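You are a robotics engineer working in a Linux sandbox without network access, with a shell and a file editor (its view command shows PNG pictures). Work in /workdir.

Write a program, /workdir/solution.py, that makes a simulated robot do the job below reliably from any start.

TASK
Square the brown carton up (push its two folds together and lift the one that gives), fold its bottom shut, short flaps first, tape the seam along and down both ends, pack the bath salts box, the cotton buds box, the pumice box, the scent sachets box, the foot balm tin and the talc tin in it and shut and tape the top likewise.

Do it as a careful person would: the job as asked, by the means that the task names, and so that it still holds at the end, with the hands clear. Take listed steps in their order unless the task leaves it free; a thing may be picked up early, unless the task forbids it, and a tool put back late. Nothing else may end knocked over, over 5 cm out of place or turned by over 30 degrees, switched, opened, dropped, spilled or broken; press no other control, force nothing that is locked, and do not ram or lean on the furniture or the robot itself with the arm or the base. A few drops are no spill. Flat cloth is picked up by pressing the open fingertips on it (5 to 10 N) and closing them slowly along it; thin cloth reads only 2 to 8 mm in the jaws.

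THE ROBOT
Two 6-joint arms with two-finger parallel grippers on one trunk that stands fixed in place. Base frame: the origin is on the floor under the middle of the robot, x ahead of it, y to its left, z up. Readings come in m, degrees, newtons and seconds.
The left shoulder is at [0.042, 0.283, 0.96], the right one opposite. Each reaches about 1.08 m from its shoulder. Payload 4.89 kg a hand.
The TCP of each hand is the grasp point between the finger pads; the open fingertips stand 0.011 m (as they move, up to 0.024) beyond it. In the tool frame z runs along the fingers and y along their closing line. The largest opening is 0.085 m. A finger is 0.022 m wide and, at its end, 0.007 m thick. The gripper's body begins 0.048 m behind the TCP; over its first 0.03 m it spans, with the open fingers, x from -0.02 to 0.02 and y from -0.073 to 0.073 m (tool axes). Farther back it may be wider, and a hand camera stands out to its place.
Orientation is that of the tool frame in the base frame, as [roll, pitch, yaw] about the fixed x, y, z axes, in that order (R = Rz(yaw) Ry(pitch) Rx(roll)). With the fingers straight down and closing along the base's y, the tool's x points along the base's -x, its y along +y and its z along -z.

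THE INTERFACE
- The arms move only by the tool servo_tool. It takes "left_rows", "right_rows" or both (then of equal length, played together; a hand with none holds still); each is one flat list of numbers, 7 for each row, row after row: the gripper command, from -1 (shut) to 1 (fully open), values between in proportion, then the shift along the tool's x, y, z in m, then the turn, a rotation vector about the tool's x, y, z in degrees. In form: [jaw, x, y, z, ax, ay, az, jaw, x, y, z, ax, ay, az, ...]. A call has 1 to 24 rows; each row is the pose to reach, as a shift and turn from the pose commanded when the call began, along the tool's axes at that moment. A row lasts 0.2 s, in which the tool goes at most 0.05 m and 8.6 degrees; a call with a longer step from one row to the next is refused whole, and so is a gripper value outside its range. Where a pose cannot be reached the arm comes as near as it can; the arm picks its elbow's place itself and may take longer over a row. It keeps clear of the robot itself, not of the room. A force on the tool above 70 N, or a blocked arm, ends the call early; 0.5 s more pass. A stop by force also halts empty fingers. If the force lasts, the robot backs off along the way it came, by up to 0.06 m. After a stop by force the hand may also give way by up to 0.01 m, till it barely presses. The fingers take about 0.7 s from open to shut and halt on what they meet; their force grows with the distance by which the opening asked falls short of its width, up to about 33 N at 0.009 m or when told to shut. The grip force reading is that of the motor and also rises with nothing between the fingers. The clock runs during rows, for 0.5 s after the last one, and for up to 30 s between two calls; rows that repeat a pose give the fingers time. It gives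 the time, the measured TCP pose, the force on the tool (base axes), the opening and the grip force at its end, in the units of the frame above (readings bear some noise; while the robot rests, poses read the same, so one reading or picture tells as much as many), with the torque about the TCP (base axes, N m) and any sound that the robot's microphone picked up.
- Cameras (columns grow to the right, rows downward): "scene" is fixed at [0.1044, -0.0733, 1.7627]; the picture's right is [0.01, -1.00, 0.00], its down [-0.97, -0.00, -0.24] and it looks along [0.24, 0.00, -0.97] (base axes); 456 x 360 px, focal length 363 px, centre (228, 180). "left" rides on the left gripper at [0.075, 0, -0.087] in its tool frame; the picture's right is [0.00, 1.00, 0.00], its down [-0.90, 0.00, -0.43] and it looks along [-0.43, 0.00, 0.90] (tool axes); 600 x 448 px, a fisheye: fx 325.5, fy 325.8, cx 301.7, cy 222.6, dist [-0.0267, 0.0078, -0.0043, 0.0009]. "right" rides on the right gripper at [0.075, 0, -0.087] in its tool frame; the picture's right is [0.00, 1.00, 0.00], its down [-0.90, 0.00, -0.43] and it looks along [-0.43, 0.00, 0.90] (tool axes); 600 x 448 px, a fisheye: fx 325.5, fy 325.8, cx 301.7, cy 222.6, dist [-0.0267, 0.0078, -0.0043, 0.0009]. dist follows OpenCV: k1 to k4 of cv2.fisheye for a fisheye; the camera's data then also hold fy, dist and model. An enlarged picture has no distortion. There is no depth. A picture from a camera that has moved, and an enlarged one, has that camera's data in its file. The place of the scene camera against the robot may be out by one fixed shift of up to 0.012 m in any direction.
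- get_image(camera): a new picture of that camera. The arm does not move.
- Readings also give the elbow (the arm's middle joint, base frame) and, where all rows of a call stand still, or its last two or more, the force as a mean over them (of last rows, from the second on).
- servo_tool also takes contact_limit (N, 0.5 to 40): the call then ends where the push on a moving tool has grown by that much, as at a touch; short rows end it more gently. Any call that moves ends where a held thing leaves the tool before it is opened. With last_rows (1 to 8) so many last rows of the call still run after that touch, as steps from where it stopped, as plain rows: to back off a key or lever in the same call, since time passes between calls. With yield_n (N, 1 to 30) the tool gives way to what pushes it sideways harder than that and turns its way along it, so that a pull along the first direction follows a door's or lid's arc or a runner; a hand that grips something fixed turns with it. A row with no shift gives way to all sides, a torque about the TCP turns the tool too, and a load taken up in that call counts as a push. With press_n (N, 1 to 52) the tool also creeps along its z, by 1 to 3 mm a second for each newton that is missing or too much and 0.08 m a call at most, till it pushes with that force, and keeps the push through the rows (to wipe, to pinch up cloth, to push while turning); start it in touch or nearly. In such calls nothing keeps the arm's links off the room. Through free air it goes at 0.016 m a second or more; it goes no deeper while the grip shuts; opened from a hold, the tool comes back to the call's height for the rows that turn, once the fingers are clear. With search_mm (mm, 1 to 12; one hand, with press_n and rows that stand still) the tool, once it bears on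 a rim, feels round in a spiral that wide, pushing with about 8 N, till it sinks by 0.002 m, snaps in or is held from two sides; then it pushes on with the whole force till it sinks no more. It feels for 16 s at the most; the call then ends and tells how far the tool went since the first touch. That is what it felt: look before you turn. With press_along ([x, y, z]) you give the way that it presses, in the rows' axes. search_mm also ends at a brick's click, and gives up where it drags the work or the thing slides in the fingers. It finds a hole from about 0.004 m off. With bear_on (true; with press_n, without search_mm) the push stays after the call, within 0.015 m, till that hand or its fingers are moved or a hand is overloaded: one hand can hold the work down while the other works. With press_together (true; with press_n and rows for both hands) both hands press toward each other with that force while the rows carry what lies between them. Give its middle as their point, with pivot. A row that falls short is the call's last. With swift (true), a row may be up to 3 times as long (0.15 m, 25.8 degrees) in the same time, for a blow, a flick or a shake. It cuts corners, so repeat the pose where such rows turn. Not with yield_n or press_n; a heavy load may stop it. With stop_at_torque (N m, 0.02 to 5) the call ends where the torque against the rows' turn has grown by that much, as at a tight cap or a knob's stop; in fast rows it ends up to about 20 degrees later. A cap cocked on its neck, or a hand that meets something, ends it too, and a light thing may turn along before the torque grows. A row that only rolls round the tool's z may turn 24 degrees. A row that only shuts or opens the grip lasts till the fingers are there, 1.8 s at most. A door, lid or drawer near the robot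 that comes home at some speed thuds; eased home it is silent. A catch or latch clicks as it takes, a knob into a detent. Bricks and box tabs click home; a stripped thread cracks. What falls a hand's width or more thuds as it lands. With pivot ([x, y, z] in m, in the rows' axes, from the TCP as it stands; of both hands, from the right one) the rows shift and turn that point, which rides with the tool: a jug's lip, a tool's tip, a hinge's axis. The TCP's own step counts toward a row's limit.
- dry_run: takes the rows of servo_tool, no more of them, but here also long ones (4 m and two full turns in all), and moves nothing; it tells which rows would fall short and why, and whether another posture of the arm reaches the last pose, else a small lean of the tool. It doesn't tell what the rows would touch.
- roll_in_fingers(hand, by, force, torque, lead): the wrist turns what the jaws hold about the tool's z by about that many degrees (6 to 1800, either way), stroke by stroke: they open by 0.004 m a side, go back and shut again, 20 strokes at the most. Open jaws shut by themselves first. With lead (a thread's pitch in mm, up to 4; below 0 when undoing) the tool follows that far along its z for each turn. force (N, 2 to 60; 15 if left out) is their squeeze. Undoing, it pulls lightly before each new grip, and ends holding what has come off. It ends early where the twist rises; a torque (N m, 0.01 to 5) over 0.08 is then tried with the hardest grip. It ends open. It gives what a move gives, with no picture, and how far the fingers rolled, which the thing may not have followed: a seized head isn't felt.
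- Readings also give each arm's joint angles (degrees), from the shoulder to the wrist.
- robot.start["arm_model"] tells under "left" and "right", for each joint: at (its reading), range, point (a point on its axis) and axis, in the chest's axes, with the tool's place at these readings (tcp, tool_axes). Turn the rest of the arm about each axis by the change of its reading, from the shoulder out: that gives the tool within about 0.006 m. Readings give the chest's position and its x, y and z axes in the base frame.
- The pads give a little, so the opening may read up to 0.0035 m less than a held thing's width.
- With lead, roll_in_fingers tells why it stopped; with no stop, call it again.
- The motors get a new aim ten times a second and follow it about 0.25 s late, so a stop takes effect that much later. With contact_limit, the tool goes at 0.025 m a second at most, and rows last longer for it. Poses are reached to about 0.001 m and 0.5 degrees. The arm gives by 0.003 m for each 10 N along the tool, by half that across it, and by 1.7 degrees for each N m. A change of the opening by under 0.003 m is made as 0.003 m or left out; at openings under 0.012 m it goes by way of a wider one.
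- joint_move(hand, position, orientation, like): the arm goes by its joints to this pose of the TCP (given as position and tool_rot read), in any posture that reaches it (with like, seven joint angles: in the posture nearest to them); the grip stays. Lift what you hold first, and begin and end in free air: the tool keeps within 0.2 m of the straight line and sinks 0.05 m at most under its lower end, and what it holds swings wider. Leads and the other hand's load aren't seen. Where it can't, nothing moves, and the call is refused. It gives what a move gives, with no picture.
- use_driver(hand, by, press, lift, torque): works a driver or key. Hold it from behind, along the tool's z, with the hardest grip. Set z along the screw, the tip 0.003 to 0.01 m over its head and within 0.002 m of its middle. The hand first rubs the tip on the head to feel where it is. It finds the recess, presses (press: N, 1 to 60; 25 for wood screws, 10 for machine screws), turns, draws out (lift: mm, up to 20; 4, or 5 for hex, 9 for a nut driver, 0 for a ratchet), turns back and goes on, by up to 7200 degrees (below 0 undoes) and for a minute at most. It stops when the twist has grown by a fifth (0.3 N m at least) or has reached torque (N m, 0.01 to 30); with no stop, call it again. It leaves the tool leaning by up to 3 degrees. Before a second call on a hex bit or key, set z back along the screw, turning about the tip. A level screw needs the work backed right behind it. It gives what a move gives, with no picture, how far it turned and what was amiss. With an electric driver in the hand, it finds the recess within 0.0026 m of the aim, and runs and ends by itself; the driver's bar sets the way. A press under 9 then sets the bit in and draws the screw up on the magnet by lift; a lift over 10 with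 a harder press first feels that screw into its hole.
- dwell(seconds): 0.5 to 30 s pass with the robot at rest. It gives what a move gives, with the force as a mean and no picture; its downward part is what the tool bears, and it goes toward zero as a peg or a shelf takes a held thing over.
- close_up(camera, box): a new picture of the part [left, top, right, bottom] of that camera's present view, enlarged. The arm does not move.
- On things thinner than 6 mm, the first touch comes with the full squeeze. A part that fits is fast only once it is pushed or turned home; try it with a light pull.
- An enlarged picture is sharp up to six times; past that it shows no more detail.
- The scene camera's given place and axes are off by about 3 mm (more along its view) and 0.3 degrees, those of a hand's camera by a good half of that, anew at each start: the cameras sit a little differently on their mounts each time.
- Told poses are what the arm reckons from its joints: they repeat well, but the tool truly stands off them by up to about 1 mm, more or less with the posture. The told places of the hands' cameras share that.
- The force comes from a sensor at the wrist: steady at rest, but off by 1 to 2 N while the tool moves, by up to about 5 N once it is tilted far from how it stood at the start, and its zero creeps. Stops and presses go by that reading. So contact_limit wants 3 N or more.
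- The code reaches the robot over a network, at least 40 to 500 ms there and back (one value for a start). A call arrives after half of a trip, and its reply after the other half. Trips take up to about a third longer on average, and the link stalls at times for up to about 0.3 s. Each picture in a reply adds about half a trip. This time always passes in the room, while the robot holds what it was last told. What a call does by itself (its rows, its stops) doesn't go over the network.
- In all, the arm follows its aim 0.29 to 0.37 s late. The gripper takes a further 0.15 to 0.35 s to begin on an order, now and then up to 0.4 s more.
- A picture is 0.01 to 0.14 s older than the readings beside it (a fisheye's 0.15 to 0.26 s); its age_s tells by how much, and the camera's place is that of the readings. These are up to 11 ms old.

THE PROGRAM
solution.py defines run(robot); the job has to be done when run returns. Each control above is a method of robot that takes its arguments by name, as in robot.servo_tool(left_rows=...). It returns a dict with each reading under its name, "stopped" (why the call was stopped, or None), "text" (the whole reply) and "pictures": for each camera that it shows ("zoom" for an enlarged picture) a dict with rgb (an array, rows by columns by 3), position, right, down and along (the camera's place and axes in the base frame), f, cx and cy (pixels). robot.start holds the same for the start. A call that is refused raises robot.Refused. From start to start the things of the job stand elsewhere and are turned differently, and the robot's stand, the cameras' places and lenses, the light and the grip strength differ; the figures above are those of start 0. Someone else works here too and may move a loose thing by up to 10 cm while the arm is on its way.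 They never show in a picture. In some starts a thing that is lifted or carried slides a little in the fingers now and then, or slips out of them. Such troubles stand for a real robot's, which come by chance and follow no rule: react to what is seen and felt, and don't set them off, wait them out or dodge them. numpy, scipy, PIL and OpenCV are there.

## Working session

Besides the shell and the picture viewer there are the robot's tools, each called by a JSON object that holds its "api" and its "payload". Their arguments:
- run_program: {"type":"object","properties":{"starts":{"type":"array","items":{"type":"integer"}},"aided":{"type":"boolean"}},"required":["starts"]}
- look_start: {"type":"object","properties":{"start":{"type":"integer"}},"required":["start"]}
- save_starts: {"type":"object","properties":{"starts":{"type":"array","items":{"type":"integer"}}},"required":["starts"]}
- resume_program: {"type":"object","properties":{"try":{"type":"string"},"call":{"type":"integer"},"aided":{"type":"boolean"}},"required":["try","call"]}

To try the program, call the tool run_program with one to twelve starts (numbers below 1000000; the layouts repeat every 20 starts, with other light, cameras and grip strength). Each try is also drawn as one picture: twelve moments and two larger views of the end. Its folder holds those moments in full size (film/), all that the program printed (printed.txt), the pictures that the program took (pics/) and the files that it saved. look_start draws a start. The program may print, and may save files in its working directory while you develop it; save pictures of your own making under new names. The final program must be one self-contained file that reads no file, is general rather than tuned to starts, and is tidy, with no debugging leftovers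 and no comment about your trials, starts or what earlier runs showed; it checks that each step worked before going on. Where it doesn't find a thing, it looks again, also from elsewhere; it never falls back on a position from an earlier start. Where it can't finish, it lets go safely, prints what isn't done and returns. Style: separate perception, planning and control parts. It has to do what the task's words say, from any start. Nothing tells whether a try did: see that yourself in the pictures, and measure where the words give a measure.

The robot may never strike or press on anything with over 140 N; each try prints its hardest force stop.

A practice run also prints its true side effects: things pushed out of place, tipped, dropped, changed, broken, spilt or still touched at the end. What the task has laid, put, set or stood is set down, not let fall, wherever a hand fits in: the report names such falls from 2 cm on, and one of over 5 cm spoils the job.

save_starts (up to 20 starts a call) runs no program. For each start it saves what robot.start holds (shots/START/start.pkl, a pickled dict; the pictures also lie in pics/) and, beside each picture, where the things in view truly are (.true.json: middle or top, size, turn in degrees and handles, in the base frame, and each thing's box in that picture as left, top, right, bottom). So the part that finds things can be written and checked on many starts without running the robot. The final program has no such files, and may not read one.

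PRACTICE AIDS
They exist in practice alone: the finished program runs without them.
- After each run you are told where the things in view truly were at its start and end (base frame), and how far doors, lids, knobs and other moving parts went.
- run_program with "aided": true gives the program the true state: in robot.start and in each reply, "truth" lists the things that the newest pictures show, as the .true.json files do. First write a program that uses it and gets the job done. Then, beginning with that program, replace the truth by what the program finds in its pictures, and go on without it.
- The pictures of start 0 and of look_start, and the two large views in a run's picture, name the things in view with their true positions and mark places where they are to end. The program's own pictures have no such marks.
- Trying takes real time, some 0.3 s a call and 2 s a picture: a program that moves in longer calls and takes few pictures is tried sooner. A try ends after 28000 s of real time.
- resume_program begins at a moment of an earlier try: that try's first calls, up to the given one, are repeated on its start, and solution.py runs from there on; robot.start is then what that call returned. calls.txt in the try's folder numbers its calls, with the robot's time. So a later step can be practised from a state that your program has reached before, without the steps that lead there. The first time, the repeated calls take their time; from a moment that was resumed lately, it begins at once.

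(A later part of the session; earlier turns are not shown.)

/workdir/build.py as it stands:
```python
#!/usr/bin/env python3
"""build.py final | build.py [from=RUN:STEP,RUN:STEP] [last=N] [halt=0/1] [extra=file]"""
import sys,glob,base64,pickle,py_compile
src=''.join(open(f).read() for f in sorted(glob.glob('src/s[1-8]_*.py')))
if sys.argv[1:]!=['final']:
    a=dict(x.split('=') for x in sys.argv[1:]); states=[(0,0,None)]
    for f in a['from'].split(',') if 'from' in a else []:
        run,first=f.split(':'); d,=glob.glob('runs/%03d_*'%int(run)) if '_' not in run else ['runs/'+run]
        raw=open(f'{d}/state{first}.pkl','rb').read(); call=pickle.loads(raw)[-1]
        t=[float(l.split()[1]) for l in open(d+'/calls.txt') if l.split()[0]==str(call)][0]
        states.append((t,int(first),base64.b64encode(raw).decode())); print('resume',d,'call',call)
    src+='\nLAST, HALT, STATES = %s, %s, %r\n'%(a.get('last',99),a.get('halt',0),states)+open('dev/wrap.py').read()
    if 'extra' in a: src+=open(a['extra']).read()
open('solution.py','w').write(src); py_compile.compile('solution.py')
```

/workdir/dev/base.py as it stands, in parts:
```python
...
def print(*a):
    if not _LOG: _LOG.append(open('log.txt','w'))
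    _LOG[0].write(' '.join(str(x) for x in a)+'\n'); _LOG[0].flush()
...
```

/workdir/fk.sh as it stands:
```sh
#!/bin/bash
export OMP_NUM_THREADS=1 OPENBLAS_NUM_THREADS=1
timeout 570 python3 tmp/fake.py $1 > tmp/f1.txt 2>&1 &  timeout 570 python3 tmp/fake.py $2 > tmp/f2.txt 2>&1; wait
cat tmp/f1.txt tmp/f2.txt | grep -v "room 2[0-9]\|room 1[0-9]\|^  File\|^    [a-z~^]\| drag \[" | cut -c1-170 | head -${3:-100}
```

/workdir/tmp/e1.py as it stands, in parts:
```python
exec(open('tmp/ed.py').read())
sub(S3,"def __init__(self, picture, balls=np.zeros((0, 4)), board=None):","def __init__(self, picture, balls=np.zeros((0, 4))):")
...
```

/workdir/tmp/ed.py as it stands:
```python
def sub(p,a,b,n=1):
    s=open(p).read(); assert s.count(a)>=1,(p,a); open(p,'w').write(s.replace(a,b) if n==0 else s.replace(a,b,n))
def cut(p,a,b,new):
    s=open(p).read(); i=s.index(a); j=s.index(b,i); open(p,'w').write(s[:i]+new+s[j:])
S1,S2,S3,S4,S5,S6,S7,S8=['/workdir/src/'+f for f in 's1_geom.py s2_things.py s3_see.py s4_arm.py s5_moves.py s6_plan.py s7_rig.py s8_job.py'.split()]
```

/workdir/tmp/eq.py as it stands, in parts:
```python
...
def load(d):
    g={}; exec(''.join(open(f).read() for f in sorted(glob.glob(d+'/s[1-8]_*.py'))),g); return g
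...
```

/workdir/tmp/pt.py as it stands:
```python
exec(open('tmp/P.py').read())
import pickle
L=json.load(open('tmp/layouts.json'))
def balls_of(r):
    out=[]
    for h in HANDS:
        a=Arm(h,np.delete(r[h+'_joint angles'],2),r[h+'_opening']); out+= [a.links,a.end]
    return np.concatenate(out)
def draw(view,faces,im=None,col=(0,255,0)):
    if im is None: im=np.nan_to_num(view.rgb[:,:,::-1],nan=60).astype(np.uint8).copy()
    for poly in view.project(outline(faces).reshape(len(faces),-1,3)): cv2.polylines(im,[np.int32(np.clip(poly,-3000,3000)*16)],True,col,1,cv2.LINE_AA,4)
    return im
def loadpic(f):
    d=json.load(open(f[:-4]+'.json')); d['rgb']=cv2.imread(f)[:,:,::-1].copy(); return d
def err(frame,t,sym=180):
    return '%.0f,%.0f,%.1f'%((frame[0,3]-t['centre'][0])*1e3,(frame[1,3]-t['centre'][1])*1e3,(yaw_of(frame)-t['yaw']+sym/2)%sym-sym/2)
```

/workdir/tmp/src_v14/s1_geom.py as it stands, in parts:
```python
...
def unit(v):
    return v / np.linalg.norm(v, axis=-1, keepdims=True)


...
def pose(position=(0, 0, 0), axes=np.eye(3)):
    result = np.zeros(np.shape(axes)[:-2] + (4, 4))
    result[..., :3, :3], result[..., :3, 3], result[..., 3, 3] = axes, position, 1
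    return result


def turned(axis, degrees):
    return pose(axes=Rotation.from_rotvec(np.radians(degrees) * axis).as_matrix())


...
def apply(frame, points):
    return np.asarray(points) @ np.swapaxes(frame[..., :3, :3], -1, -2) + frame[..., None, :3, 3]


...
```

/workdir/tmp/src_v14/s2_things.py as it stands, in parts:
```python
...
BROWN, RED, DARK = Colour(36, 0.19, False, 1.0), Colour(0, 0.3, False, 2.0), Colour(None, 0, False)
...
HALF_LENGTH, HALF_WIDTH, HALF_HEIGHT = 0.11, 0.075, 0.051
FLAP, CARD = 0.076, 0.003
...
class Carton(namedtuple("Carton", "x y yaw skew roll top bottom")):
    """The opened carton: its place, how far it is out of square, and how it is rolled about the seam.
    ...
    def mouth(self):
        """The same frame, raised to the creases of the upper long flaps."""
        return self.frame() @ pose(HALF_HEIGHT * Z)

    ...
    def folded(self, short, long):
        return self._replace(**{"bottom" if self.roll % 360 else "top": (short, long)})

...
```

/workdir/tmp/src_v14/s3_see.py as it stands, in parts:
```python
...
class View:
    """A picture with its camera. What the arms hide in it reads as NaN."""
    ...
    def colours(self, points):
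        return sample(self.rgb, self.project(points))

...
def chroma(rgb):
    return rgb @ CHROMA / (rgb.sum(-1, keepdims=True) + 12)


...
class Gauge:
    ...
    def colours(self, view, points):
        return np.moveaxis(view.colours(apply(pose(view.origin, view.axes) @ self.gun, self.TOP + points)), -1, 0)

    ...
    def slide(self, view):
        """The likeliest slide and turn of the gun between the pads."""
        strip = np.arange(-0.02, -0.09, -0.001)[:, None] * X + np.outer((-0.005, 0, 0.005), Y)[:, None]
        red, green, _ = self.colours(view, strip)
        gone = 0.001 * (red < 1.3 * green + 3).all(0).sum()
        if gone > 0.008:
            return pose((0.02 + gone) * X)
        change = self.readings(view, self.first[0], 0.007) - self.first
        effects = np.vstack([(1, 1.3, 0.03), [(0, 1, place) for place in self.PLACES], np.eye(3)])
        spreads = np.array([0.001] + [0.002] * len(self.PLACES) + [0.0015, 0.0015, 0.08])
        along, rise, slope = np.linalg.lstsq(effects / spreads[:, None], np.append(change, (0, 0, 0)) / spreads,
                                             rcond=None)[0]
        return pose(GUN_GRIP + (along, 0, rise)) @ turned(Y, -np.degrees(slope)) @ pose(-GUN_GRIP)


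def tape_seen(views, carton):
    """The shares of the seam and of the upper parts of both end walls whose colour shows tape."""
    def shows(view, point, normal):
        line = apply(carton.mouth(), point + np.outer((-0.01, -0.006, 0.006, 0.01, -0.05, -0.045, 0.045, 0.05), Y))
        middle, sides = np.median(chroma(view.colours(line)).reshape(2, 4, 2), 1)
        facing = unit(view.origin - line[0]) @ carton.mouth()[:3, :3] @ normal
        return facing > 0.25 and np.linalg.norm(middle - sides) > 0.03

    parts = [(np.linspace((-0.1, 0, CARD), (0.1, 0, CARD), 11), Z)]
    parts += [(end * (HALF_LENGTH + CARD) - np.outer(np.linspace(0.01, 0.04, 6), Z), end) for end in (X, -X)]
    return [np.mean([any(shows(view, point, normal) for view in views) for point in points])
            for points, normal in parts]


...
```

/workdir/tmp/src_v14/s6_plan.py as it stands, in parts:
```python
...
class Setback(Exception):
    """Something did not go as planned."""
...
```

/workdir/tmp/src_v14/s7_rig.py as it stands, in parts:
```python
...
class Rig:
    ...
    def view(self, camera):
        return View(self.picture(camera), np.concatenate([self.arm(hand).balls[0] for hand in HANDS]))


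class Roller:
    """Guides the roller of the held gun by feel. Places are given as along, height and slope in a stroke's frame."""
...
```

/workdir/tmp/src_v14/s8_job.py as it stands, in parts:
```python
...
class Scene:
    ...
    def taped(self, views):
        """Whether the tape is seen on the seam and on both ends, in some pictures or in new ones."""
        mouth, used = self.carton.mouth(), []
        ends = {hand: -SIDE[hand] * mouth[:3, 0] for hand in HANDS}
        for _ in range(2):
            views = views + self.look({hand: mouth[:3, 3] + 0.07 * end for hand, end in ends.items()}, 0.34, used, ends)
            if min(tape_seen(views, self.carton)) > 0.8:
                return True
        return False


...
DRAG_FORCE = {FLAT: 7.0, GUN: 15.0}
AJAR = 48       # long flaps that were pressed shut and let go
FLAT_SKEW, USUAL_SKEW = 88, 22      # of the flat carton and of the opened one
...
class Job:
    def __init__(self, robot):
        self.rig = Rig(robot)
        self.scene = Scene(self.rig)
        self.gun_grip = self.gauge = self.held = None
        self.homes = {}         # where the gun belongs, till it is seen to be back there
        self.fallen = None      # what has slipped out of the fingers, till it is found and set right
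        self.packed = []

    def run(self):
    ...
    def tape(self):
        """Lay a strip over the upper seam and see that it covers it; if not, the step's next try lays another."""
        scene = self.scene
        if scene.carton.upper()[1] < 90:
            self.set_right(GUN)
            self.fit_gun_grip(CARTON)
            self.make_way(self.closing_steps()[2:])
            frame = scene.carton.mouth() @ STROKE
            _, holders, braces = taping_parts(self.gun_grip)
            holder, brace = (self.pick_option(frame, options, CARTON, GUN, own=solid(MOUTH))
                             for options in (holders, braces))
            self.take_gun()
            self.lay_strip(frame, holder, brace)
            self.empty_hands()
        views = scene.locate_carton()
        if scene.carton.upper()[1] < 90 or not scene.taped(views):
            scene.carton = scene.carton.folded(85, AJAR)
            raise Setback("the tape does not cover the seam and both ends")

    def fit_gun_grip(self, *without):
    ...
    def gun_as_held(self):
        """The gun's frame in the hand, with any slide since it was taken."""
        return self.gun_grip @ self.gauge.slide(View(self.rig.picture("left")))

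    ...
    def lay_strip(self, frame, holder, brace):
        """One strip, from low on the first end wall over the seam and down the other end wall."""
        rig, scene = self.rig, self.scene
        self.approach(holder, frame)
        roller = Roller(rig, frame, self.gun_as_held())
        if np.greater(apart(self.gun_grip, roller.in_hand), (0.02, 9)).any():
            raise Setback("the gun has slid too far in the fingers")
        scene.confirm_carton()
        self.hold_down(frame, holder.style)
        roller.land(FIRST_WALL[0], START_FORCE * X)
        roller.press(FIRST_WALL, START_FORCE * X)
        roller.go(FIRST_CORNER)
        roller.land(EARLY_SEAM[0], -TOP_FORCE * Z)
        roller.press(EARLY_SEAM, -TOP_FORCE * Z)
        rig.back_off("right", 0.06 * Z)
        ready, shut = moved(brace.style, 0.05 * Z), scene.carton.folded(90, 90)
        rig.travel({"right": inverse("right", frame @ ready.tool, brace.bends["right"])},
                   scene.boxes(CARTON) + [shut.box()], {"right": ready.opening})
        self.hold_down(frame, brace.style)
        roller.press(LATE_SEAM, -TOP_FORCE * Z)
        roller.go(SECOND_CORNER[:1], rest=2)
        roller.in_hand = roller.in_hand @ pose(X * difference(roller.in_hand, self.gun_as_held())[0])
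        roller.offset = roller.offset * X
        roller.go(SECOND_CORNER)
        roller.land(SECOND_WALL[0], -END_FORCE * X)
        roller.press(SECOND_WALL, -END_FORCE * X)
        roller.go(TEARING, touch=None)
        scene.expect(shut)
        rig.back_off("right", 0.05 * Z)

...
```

View /workdir/tmp/m2.png

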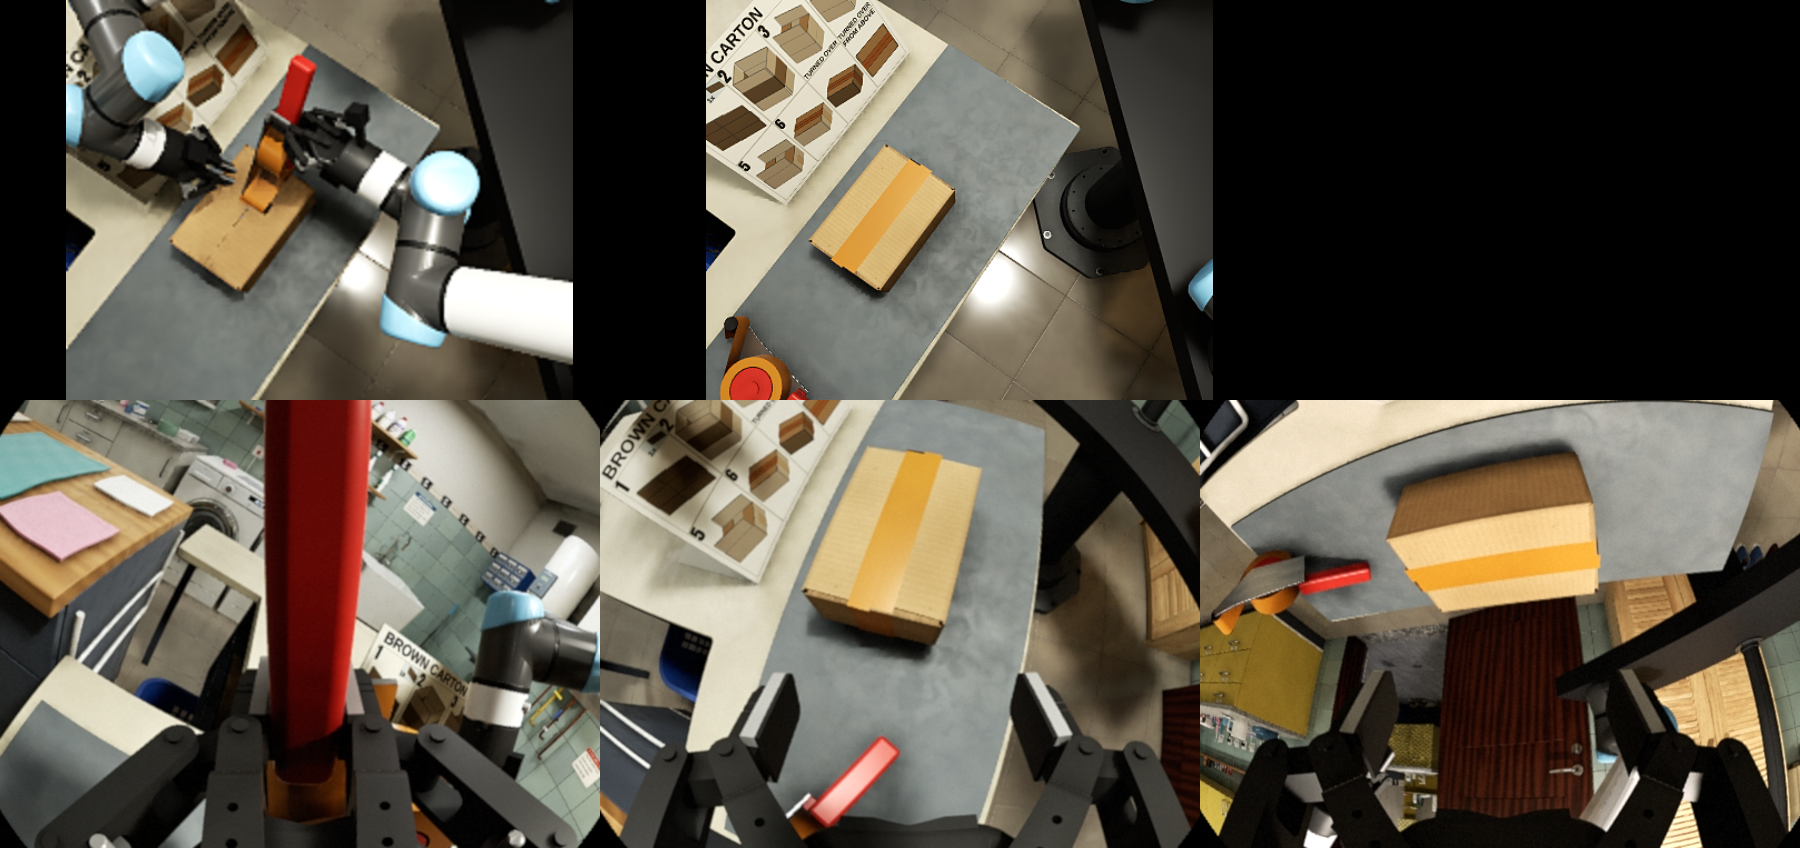

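```bash
cd /workdir; cat > tmp/e2.py <<'E'
exec(open('tmp/ed.py').read())
sub(S3,'''                                             rcond=None)[0]
''','''                                             rcond=None)[0]
        slope *= slope ** 2 / (slope ** 2 + 0.04 ** 2)      # a slight turn is mostly a trick of the light
''')
cut(S3,'def tape_seen(views, carton):','    return [np.mean([any(shows','''def tape_seen(views, carton):
    """The shares of the seam and of the upper parts of both end walls that are of a deeper brown than both sides."""
    def shows(view, point, normal):
        line = apply(carton.mouth(), point + across * Y)
        depths = np.median((chroma(view.colours(line)) @ turned(Z, BROWN.hue)[:2, 0]).reshape(3, -1), 1)
        facing = unit(view.origin - line[0]) @ carton.mouth()[:3, :3] @ normal
        return facing > 0.25 and depths[1] > depths[::2].max() + 0.06

    across = np.add.outer((-0.047, 0, 0.047), (-0.009, -0.005, 0.005, 0.009)).reshape(-1, 1)
    parts = [(np.linspace((-0.1, 0, CARD), (0.1, 0, CARD), 11), Z)]
    parts += [(end * (HALF_LENGTH + CARD) - np.outer(np.linspace(0.012, 0.036, 5), Z), end) for end in (X, -X)]
''')
sub(S8,"if min(tape_seen(views, self.carton)) > 0.8:","if min(tape_seen(views, self.carton)) > 0.9:")
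sub(S8,'''AJAR = 48 ''','''ASIDE = (-0.002, -0.007, 0.003)     # the roller's aim beside the seam, strip by strip, as it tends to run off it
AJAR = 48 ''')
sub(S8,'''        self.packed = []
''','''        self.misses = 0         # strips that have failed to cover the seam in hand
        self.packed = []
''')
sub(S8,'''            scene.carton = scene.carton.folded(85, AJAR)
            raise Setback("the tape does not cover the seam and both ends")
''','''            scene.carton, self.misses = scene.carton.folded(85, AJAR), self.misses + 1
            raise Setback("the tape does not cover the seam and both ends")
        self.misses = 0
''')
sub(S8,"roller = Roller(rig, frame, self.gun_as_held())","roller = Roller(rig, frame @ pose(ASIDE[self.misses % len(ASIDE)] * Y), self.gun_as_held())")
E
python3 tmp/e2.py
cat > tmp/tc2.py <<'E'
exec(open('tmp/pt.py').read())
n=0
for d in sorted(glob.glob('runs/04[89]_start*')+glob.glob('runs/05[0-9]_start*')):
    fs=sorted(glob.glob(d+'/v*.pkl')); faces=[]
    if fs:
        prev=[]
        for f in fs:
            v=pickle.load(open(f,'rb')); prev.append(v)
            if 'taped' in v['who'] and 'taped' in prev[-2]['who'] and 'taped' not in prev[-3]['who']:
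                faces.append((f[-8:-4],[View(p['picture'],p['balls']) for p in prev[-4:]],Carton(*v['carton'])))
            prev=prev[-5:]
    elif glob.glob(d+'/faces.pkl'):
        faces=[(p[0].split('/')[-1][:3],[View(loadpic(x)) for x in p],Carton(*c)) for _,p,c in pickle.load(open(d+'/faces.pkl','rb'))]
    for k,vs,c in faces:
        r=tape_seen(vs,c); n+=1
        if min(r)<1: print(d[5:],k,np.round(r,2))
print(n)
E
python3 tmp/tc2.py
```

```text
054_start42 0483 [1.  1.  0.8]
056_start75 0161 [0.91 1.   0.  ]
058_start82 195 [0. 0. 0.]
058_start90 447 [0.73 1.   0.  ]
058_start90 536 [1.  1.  0.4]
058_start90 626 [1.  1.  0.4]
058_start90 717 [1.  1.  0.4]
059_start90 0409 [0.91 1.   0.  ]
059_start90 0491 [1.  1.  0.4]
059_start90 0574 [1.  1.  0.4]
143
```

```bash
cd /workdir; python3 - <<'E'
import cv2,numpy as np,pickle
P=[pickle.load(open('runs/054_start42/v%04d.pkl'%n,'rb'))['picture']['rgb'][:300,100:500,::-1] for n in (482,483)]
cv2.imwrite('tmp/m2.png',np.hstack(P))
E
./build.py && rm -rf tmp/src_v15 && cp -r src tmp/src_v15; ./fk.sh "0" "3" 8
```

```text
start 0
    180   12 <genexpr> room 9 [116] {'left': -1, 'right': 1}
    419   44 pack pumice box ['right'] room 4 lean 24
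0 sim 771 s, 255 calls, cpu 52 s; gun lean 0
start 3
    322   38 carry roll 0 to -60 80 -100 [[45, 28, 1, 1], [45, 38, 1, 1]] room 9
3 sim 827 s, 278 calls, cpu 59 s; gun lean 0
```

View /workdir/tmp/m2.png

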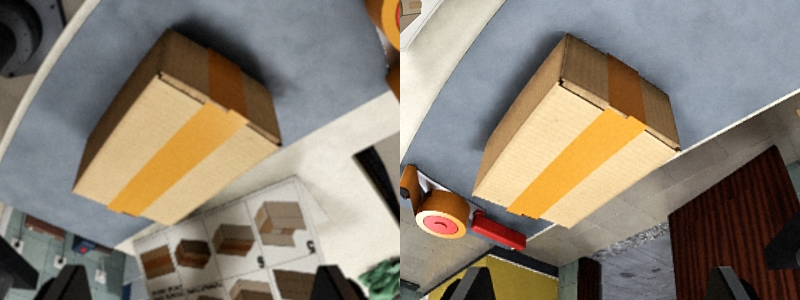

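{"api": "run_program", "payload": {"starts": [90,75,82,10], "aided": true}}

```text
start 90: the program ran to its end; ended at 1050 s after 418 calls; force stops 0; side effects: none; picture: runs/060_start90/film.png
truly, at the start (base frame, m): bath salts box middle [0.473, -0.216, 0.766], turned -43.0 degrees; brown carton inside top [0.674, 0.177, 0.826], turned -135.0 degrees; cotton buds box middle [0.556, -0.163, 0.764], turned -135.0 degrees; pumice box middle [0.406, -0.171, 0.762], turned -135.0 degrees; scent sachets box middle [0.489, -0.104, 0.763], turned -135.0 degrees; foot balm tin middle [0.348, -0.113, 0.763], turned -65.0 degrees; talc tin middle [0.367, -0.025, 0.767], turned -127.0 degrees; brown carton left bottom flap middle [0.67, 0.231, 0.756], turned to 0.0 degrees (shut 90.0, open 0.0); brown carton front bottom flap middle [0.643, 0.209, 0.75], turned to 0.0 degrees (shut 90.0, open 0.0); brown carton left wall middle [0.73, 0.17, 0.756], turned to 2.0 degrees (shut 90.0, open 0.0); packing board middle [0.666, 0.093, 0.744], turned -135.0 degrees; brown carton back bottom flap middle [0.536, 0.103, 0.759], turned to 0.0 degrees (shut 90.0, open 0.0); brown carton left top flap middle [0.79, 0.11, 0.756], turned to 0.0 degrees (shut 90.0, open 0.0); carton leaflet middle [0.794, -0.25, 0.873], turned -132.0 degrees; brown carton front top flap middle [0.767, 0.082, 0.75], turned to 0.0 degrees (shut 90.0, open 0.0); brown carton back wall middle [0.598, 0.04, 0.759], turned to 178.0 degrees (shut 90.0, open 0.0)
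truly, at the end (base frame, m): brown carton middle [0.723, 0.046, 0.8], turned -128.0 degrees
truly, parts that move: brown carton left bottom flap turns from 90 (shut) to 0 (open) degrees: 0 at the start, 0 to 144.5 on the way, 89.7 at the end; brown carton front bottom flap turns from 90 (shut) to 0 (open) degrees: 0 at the start, 0 to 90.3 on the way, 90 at the end; brown carton left wall turns from 90 (shut) to 0 (open) degrees: 2 at the start, 2 to 127.3 on the way, 87.6 at the end; brown carton back bottom flap turns from 90 (shut) to 0 (open) degrees: 0 at the start, 0 to 90.3 on the way, 90 at the end; brown carton left top flap turns from 90 (shut) to 0 (open) degrees: 0 at the start, 0 to 108 on the way, 89.9 at the end; brown carton front top flap turns from 90 (shut) to 0 (open) degrees: 0 at the start, -2.9 to 90.3 on the way, 90.3 at the end; brown carton back wall turns from 90 (shut) to 0 (open) degrees: 178 at the start, 52.7 to 178 on the way, 92.4 at the end; brown carton right top flap turns from 90 (shut) to 0 (open) degrees: -0 at the start, -0 to 107.4 on the way, 89.9 at the end

start 75: the program ran to its end; ended at 1330 s after 580 calls; force stops 0; side effects: none; picture: runs/060_start75/film.png
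truly, at the start (base frame, m): bath salts box middle [0.316, -0.203, 0.766], turned 95.0 degrees; brown carton inside top [0.4, 0.11, 0.826], turned -90.0 degrees; cotton buds box middle [0.594, -0.311, 0.764], turned 116.0 degrees; pumice box middle [0.434, -0.359, 0.762], turned -159.0 degrees; scent sachets box middle [0.46, -0.217, 0.763], turned -90.0 degrees; foot balm tin middle [0.3, -0.351, 0.763], turned 150.0 degrees; talc tin middle [0.393, -0.258, 0.767], turned 65.0 degrees; brown carton left top flap middle [0.53, 0.145, 0.756], turned to 0.0 degrees (shut 90.0, open 0.0); brown carton front top flap middle [0.534, 0.11, 0.75], turned to 0.0 degrees (shut 90.0, open 0.0); brown carton back top flap middle [0.534, -0.04, 0.759], turned to 0.0 degrees (shut 90.0, open 0.0); brown carton left wall middle [0.445, 0.145, 0.756], turned to 2.0 degrees (shut 90.0, open 0.0); packing board middle [0.455, 0.045, 0.744], turned -90.0 degrees; carton leaflet middle [0.76, -0.065, 0.873], turned -94.0 degrees; brown carton back wall middle [0.445, -0.04, 0.759], turned to 178.0 degrees (shut 90.0, open 0.0); brown carton right top flap middle [0.53, -0.075, 0.752], turned to -0.0 degrees (shut 90.0, open 0.0); brown carton right wall middle [0.445, -0.075, 0.752], turned to 2.0 degrees (shut 90.0, open 0.0)
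truly, at the end (base frame, m): brown carton middle [0.497, 0.061, 0.8], turned -110.0 degrees
truly, parts that move: brown carton left top flap turns from 90 (shut) to 0 (open) degrees: 0 at the start, 0 to 108.5 on the way, 89.8 at the end; brown carton front top flap turns from 90 (shut) to 0 (open) degrees: 0 at the start, -0.1 to 90.3 on the way, 90.1 at the end; brown carton back top flap turns from 90 (shut) to 0 (open) degrees: 0 at the start, -2.6 to 90.3 on the way, 90.1 at the end; brown carton left wall turns from 90 (shut) to 0 (open) degrees: 2 at the start, 2 to 127 on the way, 89.2 at the end; brown carton back wall turns from 90 (shut) to 0 (open) degrees: 178 at the start, 53 to 178 on the way, 90.8 at the end; brown carton right top flap turns from 90 (shut) to 0 (open) degrees: -0 at the start, -0 to 108.5 on the way, 89.8 at the end; brown carton right wall turns from 90 (shut) to 0 (open) degrees: 2 at the start, 2 to 127 on the way, 89.2 at the end; brown carton left bottom flap turns from 90 (shut) to 0 (open) degrees: 0 at the start, 0 to 140 on the way, 89.7 at the end

start 82: the program ran to its end; ended at 622 s after 219 calls; force stops 0; side effects: none; picture: runs/060_start82/film.png
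truly, at the start (base frame, m): bath salts box middle [0.484, -0.267, 0.766], turned -39.0 degrees; brown carton inside top [0.679, 0.183, 0.826], turned -135.0 degrees; cotton buds box middle [0.564, -0.158, 0.764], turned -135.0 degrees; pumice box middle [0.414, -0.166, 0.762], turned -135.0 degrees; scent sachets box middle [0.49, -0.09, 0.763], turned -135.0 degrees; foot balm tin middle [0.328, -0.047, 0.763], turned 80.0 degrees; talc tin middle [0.381, 0.025, 0.767], turned 13.0 degrees; brown carton left bottom flap middle [0.675, 0.237, 0.756], turned to 0.0 degrees (shut 90.0, open 0.0); brown carton front bottom flap middle [0.648, 0.215, 0.75], turned to 0.0 degrees (shut 90.0, open 0.0); brown carton left wall middle [0.736, 0.177, 0.756], turned to 2.0 degrees (shut 90.0, open 0.0); carton leaflet middle [0.769, -0.246, 0.873], turned -142.0 degrees; brown carton right top flap middle [0.64, -0.039, 0.752], turned to -0.0 degrees (shut 90.0, open 0.0); red tape gun middle [0.904, 0.329, 0.777], turned -47.0 degrees; brown carton back top flap middle [0.667, -0.017, 0.759], turned to 0.0 degrees (shut 90.0, open 0.0); brown carton right wall middle [0.58, 0.021, 0.752], turned to 2.0 degrees (shut 90.0, open 0.0); brown carton back bottom flap middle [0.542, 0.109, 0.759], turned to 0.0 degrees (shut 90.0, open 0.0)
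truly, at the end (base frame, m): brown carton middle [0.545, 0.156, 0.874], turned -124.0 degrees; bath salts box middle [0.484, -0.267, 0.766], turned -39.0 degrees; brown carton inside top [0.608, 0.113, 0.919], turned -124.0 degrees; cotton buds box middle [0.564, -0.158, 0.764], turned -135.0 degrees; pumice box middle [0.414, -0.166, 0.762], turned -135.0 degrees; scent sachets box middle [0.49, -0.09, 0.763], turned -135.0 degrees; foot balm tin middle [0.328, -0.047, 0.763], turned 80.0 degrees; talc tin middle [0.381, 0.025, 0.767], turned 13.0 degrees
truly, parts that move: brown carton left bottom flap turns from 90 (shut) to 0 (open) degrees: 0 at the start, 0 to 133.7 on the way, 87.6 at the end; brown carton front bottom flap turns from 90 (shut) to 0 (open) degrees: 0 at the start, 0 to 90.3 on the way, 50.8 at the end; brown carton left wall turns from 90 (shut) to 0 (open) degrees: 2 at the start, 2 to 126.9 on the way, 89.2 at the end; brown carton right top flap turns from 90 (shut) to 0 (open) degrees: -0 at the start, -0 to -0 on the way, -0 at the end; brown carton back top flap turns from 90 (shut) to 0 (open) degrees: 0 at the start, 0 to 1.6 on the way, 1.6 at the end; brown carton right wall turns from 90 (shut) to 0 (open) degrees: 2 at the start, 2 to 90.3 on the way, 89.2 at the end; brown carton back bottom flap turns from 90 (shut) to 0 (open) degrees: 0 at the start, 0 to 90.3 on the way, 51.1 at the end; brown carton back wall turns from 90 (shut) to 0 (open) degrees: 178 at the start, 53.1 to 178 on the way, 90.8 at the end
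Stopped: the tape gun is not to be seen. Not done: tape the bottom; put the tape gun back; turn the carton upright; pack the goods; fold the top's short flaps; fold the top's long flaps; tape the top.
Not packed: bath salts box, cotton buds box, pumice box, scent sachets box, foot balm tin, talc tin.

start 10: the program ran to its end; ended at 1156 s after 455 calls; force stops 0; side effects: none; picture: runs/060_start10/film.png
truly, at the start (base frame, m): bath salts box middle [0.473, -0.216, 0.766], turned -43.0 degrees; brown carton inside top [0.674, 0.177, 0.826], turned -135.0 degrees; cotton buds box middle [0.556, -0.163, 0.764], turned -135.0 degrees; pumice box middle [0.406, -0.171, 0.762], turned -135.0 degrees; scent sachets box middle [0.489, -0.104, 0.763], turned -135.0 degrees; foot balm tin middle [0.348, -0.113, 0.763], turned -65.0 degrees; talc tin middle [0.367, -0.025, 0.767], turned -127.0 degrees; carton leaflet middle [0.794, -0.25, 0.873], turned -132.0 degrees; brown carton right top flap middle [0.633, -0.045, 0.752], turned to -0.0 degrees (shut 90.0, open 0.0); brown carton left bottom flap middle [0.67, 0.231, 0.756], turned to 0.0 degrees (shut 90.0, open 0.0); brown carton back top flap middle [0.661, -0.023, 0.759], turned to 0.0 degrees (shut 90.0, open 0.0); brown carton right wall middle [0.573, 0.015, 0.752], turned to 2.0 degrees (shut 90.0, open 0.0); brown carton front bottom flap middle [0.643, 0.209, 0.75], turned to 0.0 degrees (shut 90.0, open 0.0); brown carton back wall middle [0.598, 0.04, 0.759], turned to 178.0 degrees (shut 90.0, open 0.0); brown carton left wall middle [0.73, 0.17, 0.756], turned to 2.0 degrees (shut 90.0, open 0.0); brown carton right bottom flap middle [0.514, 0.076, 0.752], turned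 to -0.0 degrees (shut 90.0, open 0.0)
truly, at the end (base frame, m): brown carton middle [0.729, 0.046, 0.8], turned -128.0 degrees
truly, parts that move: brown carton right top flap turns from 90 (shut) to 0 (open) degrees: -0 at the start, -0 to 107.5 on the way, 89.9 at the end; brown carton left bottom flap turns from 90 (shut) to 0 (open) degrees: 0 at the start, 0 to 138 on the way, 89.7 at the end; brown carton back top flap turns from 90 (shut) to 0 (open) degrees: 0 at the start, -0.3 to 90.3 on the way, 90.2 at the end; brown carton right wall turns from 90 (shut) to 0 (open) degrees: 2 at the start, 2 to 88 on the way, 87.5 at the end; brown carton front bottom flap turns from 90 (shut) to 0 (open) degrees: 0 at the start, 0 to 90.3 on the way, 90 at the end; brown carton back wall turns from 90 (shut) to 0 (open) degrees: 178 at the start, 53.1 to 178 on the way, 92.5 at the end; brown carton left wall turns from 90 (shut) to 0 (open) degrees: 2 at the start, 2 to 126.9 on the way, 87.5 at the end; brown carton right bottom flap turns from 90 (shut) to 0 (open) degrees: -0 at the start, -0 to 142.1 on the way, 89.7 at the end
```

```bash
cd /workdir; grep -H "SETBACK\|tape_seen\|leant" runs/060_*/log.txt | cut -c1-220; python3 tmp/lat.py 060_; python3 tmp/ends2.py 060
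```

```text
runs/060_start10/log.txt:160 414 tape_seen [1.0, 1.0, 1.0] (0.0s)
runs/060_start10/log.txt:398 1013 SETBACK <run_path>.Setback: stopped in row 10 (left hand): the held thing left the tool; the commanded pose is now the measured one ['tape', 'empty_hands', '<lambda>', 'put_gun_down', 'a
runs/060_start10/log.txt:449 1138 tape_seen [1.0, 1.0, 1.0] (0.0s)
runs/060_start75/log.txt:180 431 tape_seen [1.0, 1.0, 1.0] (0.0s)
runs/060_start75/log.txt:285 691 SETBACK <run_path>.Setback: stopped in row 4 (right hand): the held thing left the tool; the commanded pose is now the measured one ['pack_one', 'approach', 'travel', 'follow', 'follow', 
runs/060_start75/log.txt:468 1099 SETBACK <run_path>.Setback: stopped in row 19 (left hand): the held thing left the tool; the commanded pose is now the measured one ['tape', 'empty_hands', '<lambda>', 'put_gun_down', 'a
runs/060_start75/log.txt:522 1214 SETBACK <run_path>.Setback: stopped in row 5 (left hand): the held thing left the tool; the commanded pose is now the measured one ['set_right', 'empty_hands', '<lambda>', 'put_gun_down'
runs/060_start75/log.txt:574 1316 tape_seen [1.0, 1.0, 1.0] (0.0s)
runs/060_start82/log.txt:96 282 SETBACK <run_path>.Setback: stopped in row 9 (left hand): the held thing left the tool; the commanded pose is now the measured one ['tape', 'lay_strip', 'approach', 'travel', 'follow', 'fo
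runs/060_start82/log.txt:138 396 SETBACK <run_path>.Setback: the tape gun is not to be seen ['set_right', 'locate']
runs/060_start82/log.txt:178 504 SETBACK <run_path>.Setback: the tape gun is not to be seen ['set_right', 'locate']
runs/060_start82/log.txt:218 616 SETBACK <run_path>.Setback: the tape gun is not to be seen ['set_right', 'locate']
runs/060_start90/log.txt:164 424 tape_seen [1.0, 1.0, 1.0] (0.0s)
runs/060_start90/log.txt:413 1034 tape_seen [1.0, 1.0, 1.0] (0.0s)
060_start10 #103 g-6 t-7 du5 s-285 lat c5 h10 R-2 | #137 g-3 t-4 du4 s30 lat c2 h1 R4 [1.0, 1.0, 1.0]
060_start10 #354 g-1 t-7 du3 s-284 lat c-4 h-2 R-9 | #387 g-0 t0 du3 s29 lat c2 h2 R3 [1.0, 1.0, 1.0]
060_start75 #118 g2 t0 du-2 s-287 lat c-8 h-8 R-6 | #156 g0 t1 du-1 s29 lat c-2 h-2 R-1 [1.0, 1.0, 1.0]
060_start75 #407 g0 t2 du-1 s-289 lat c-1 h-2 R-0 | #453 g3 t4 du-2 s43 lat c0 h-2 R3 [1.0, 1.0, 1.0]
060_start90 #100 g-2 t2 du5 s-285 lat c8 h8 R8 | #141 g-1 t-0 du5 s31 lat c-0 h-1 R1 [1.0, 1.0, 1.0]
060_start90 #357 g-4 t0 du5 s-285 lat c-4 h-5 R-2 | #390 g-1 t0 du5 s29 lat c1 h-1 R5 [1.0, 1.0, 1.0]
```

View /workdir/tmp/m2.png

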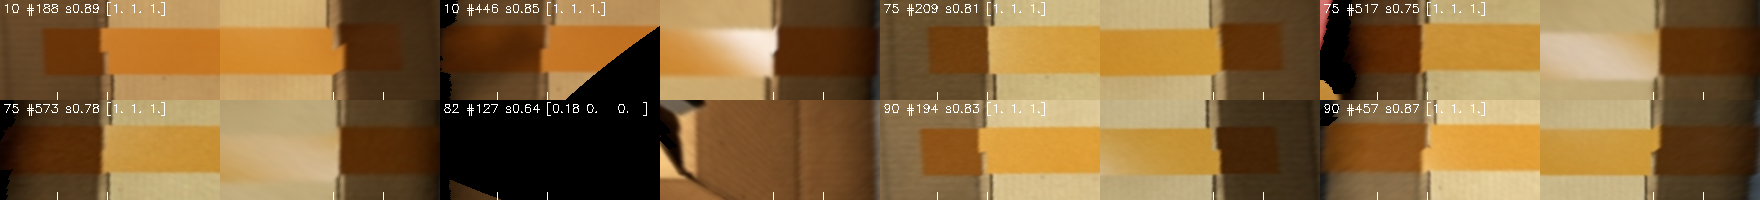

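```bash
cd /workdir && ls runs | tail -8 && cat runs/060_start82/printed.txt | tail -30 && ls runs/060_start82 | head -30 && ls runs/060_start82/pics | tail -30 && wc -l src/*.py
```

```text
059_start82
059_start86
059_start90
059_start91
060_start10
060_start75
060_start82
060_start90
Stopped: the tape gun is not to be seen. Not done: tape the bottom; put the tape gun back; turn the carton upright; pack the goods; fold the top's short flaps; fold the top's long flaps; tape the top.
Not packed: bath salts box, cotton buds box, pumice box, scent sachets box, foot balm tin, talc tin.
calls.txt
faces.pkl
film
film.png
log.txt
pics
printed.txt
solution.py
state1.pkl
state2.pkl
state3.pkl
state4.pkl
state5.pkl
state6.pkl
v0003.pkl
v0005.pkl
v0006.pkl
v0008.pkl
v0009.pkl
v0012.pkl
v0013.pkl
v0023.pkl
v0024.pkl
v0027.pkl
v0034.pkl
v0035.pkl
v0039.pkl
v0040.pkl
v0041.pkl
v0050.pkl
227_right.json
227_right.png
229_left.json
229_left.png
234_left.json
234_left.png
237_left.json
237_left.png
238_right.json
238_right.png
240_left.json
240_left.png
241_right.json
241_right.png
246_right.json
246_right.png
248_right.json
248_right.png
250_left.json
250_left.png
251_right.json
251_right.png
254_left.json
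254_left.png
255_right.json
255_right.png
258_right.json
258_right.png
260_right.json
260_right.png
    96 src/s1_geom.py
   154 src/s2_things.py
   325 src/s3_see.py
   170 src/s4_arm.py
   399 src/s5_moves.py
   293 src/s6_plan.py
   188 src/s7_rig.py
   729 src/s8_job.py
  2354 total
```

View /workdir/runs/060_start82/film.png

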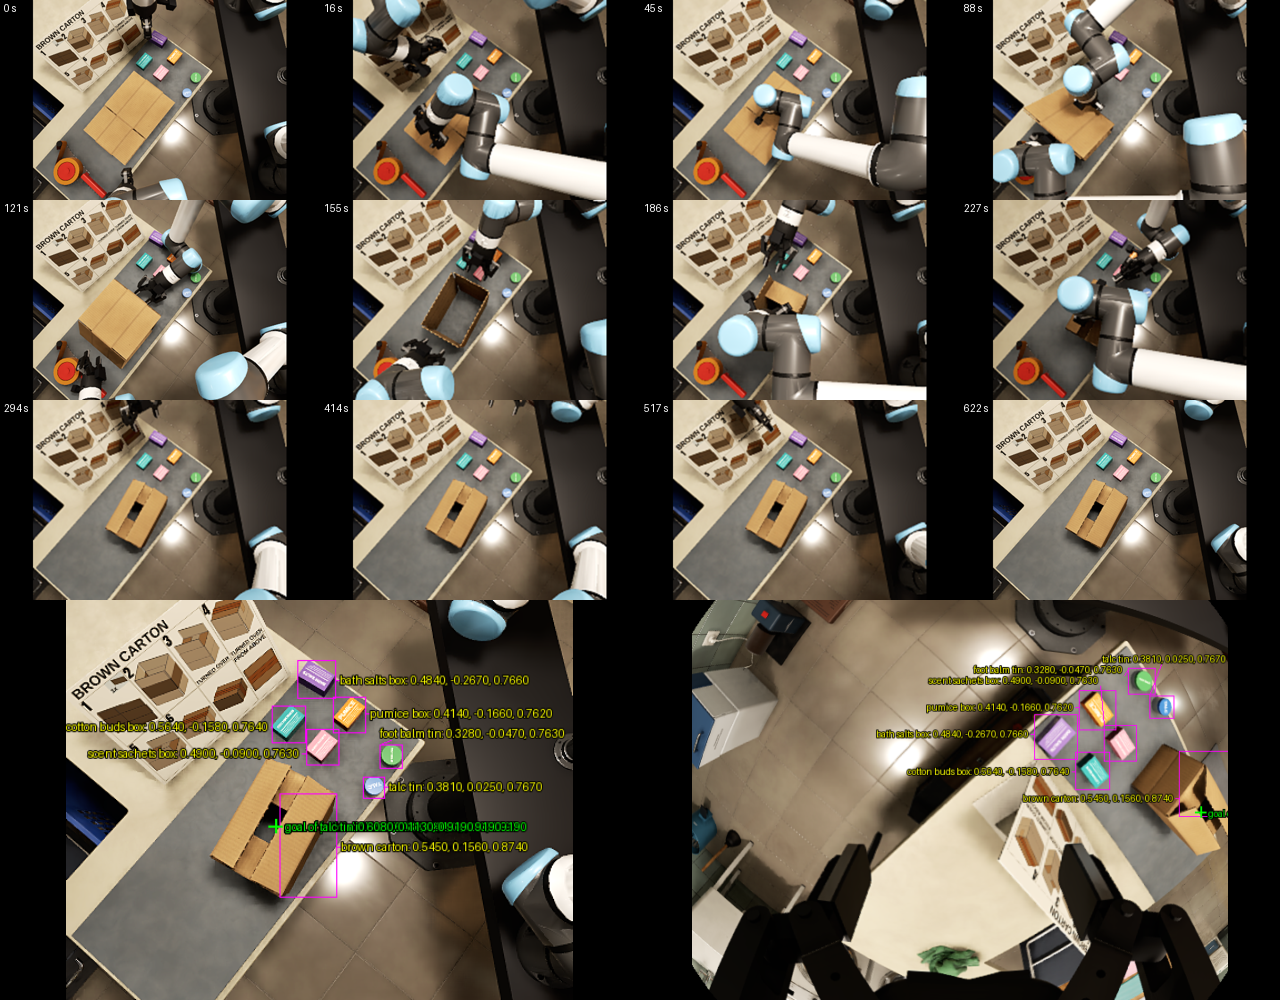

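```bash
cd /workdir && sed -n 85,125p runs/060_start82/calls.txt | cut -c1-260; grep -n "SETBACK" runs/060_start82/log.txt | head -20; ls runs/060_start82/film
```

```text
85 253.8 s get_image
86 258.1 s servo_tool
87 258.5 s get_image
88 263.2 s servo_tool
89 263.6 s get_image
90 265.7 s servo_tool
91 268.0 s servo_tool
92 270.7 s servo_tool
93 271.0 s get_image
94 275.6 s servo_tool
95 277.7 s servo_tool
96 282.1 s servo_tool
97 284.9 s servo_tool
98 288.3 s servo_tool
99 288.7 s get_image
100 289.2 s get_image
101 293.7 s servo_tool
102 294.1 s get_image
103 294.6 s get_image
104 300.0 s servo_tool
105 305.1 s servo_tool
106 307.2 s servo_tool
107 307.6 s get_image
108 308.1 s get_image
109 314.0 s servo_tool
110 314.4 s get_image
111 319.4 s servo_tool
112 319.7 s get_image
113 325.9 s servo_tool
114 326.3 s get_image
115 326.9 s get_image
116 332.3 s servo_tool
117 332.7 s get_image
118 333.3 s get_image
119 341.1 s servo_tool
120 341.5 s get_image
121 347.6 s servo_tool
122 350.5 s servo_tool
123 350.8 s get_image
124 359.1 s servo_tool
125 364.3 s servo_tool
78:96 282 SETBACK <run_path>.Setback: stopped in row 9 (left hand): the held thing left the tool; the commanded pose is now the measured one ['tape', 'lay_strip', 'approach', 'travel', 'follow', 'follow', 'play', 'play']
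98:138 396 SETBACK <run_path>.Setback: the tape gun is not to be seen ['set_right', 'locate']
117:178 504 SETBACK <run_path>.Setback: the tape gun is not to be seen ['set_right', 'locate']
136:218 616 SETBACK <run_path>.Setback: the tape gun is not to be seen ['set_right', 'locate']
00_0s.png
01_16s.png
02_45s.png
03_88s.png
04_121s.png
05_155s.png
06_186s.png
07_227s.png
08_294s.png
09_414s.png
10_517s.png
11_622s.png
```

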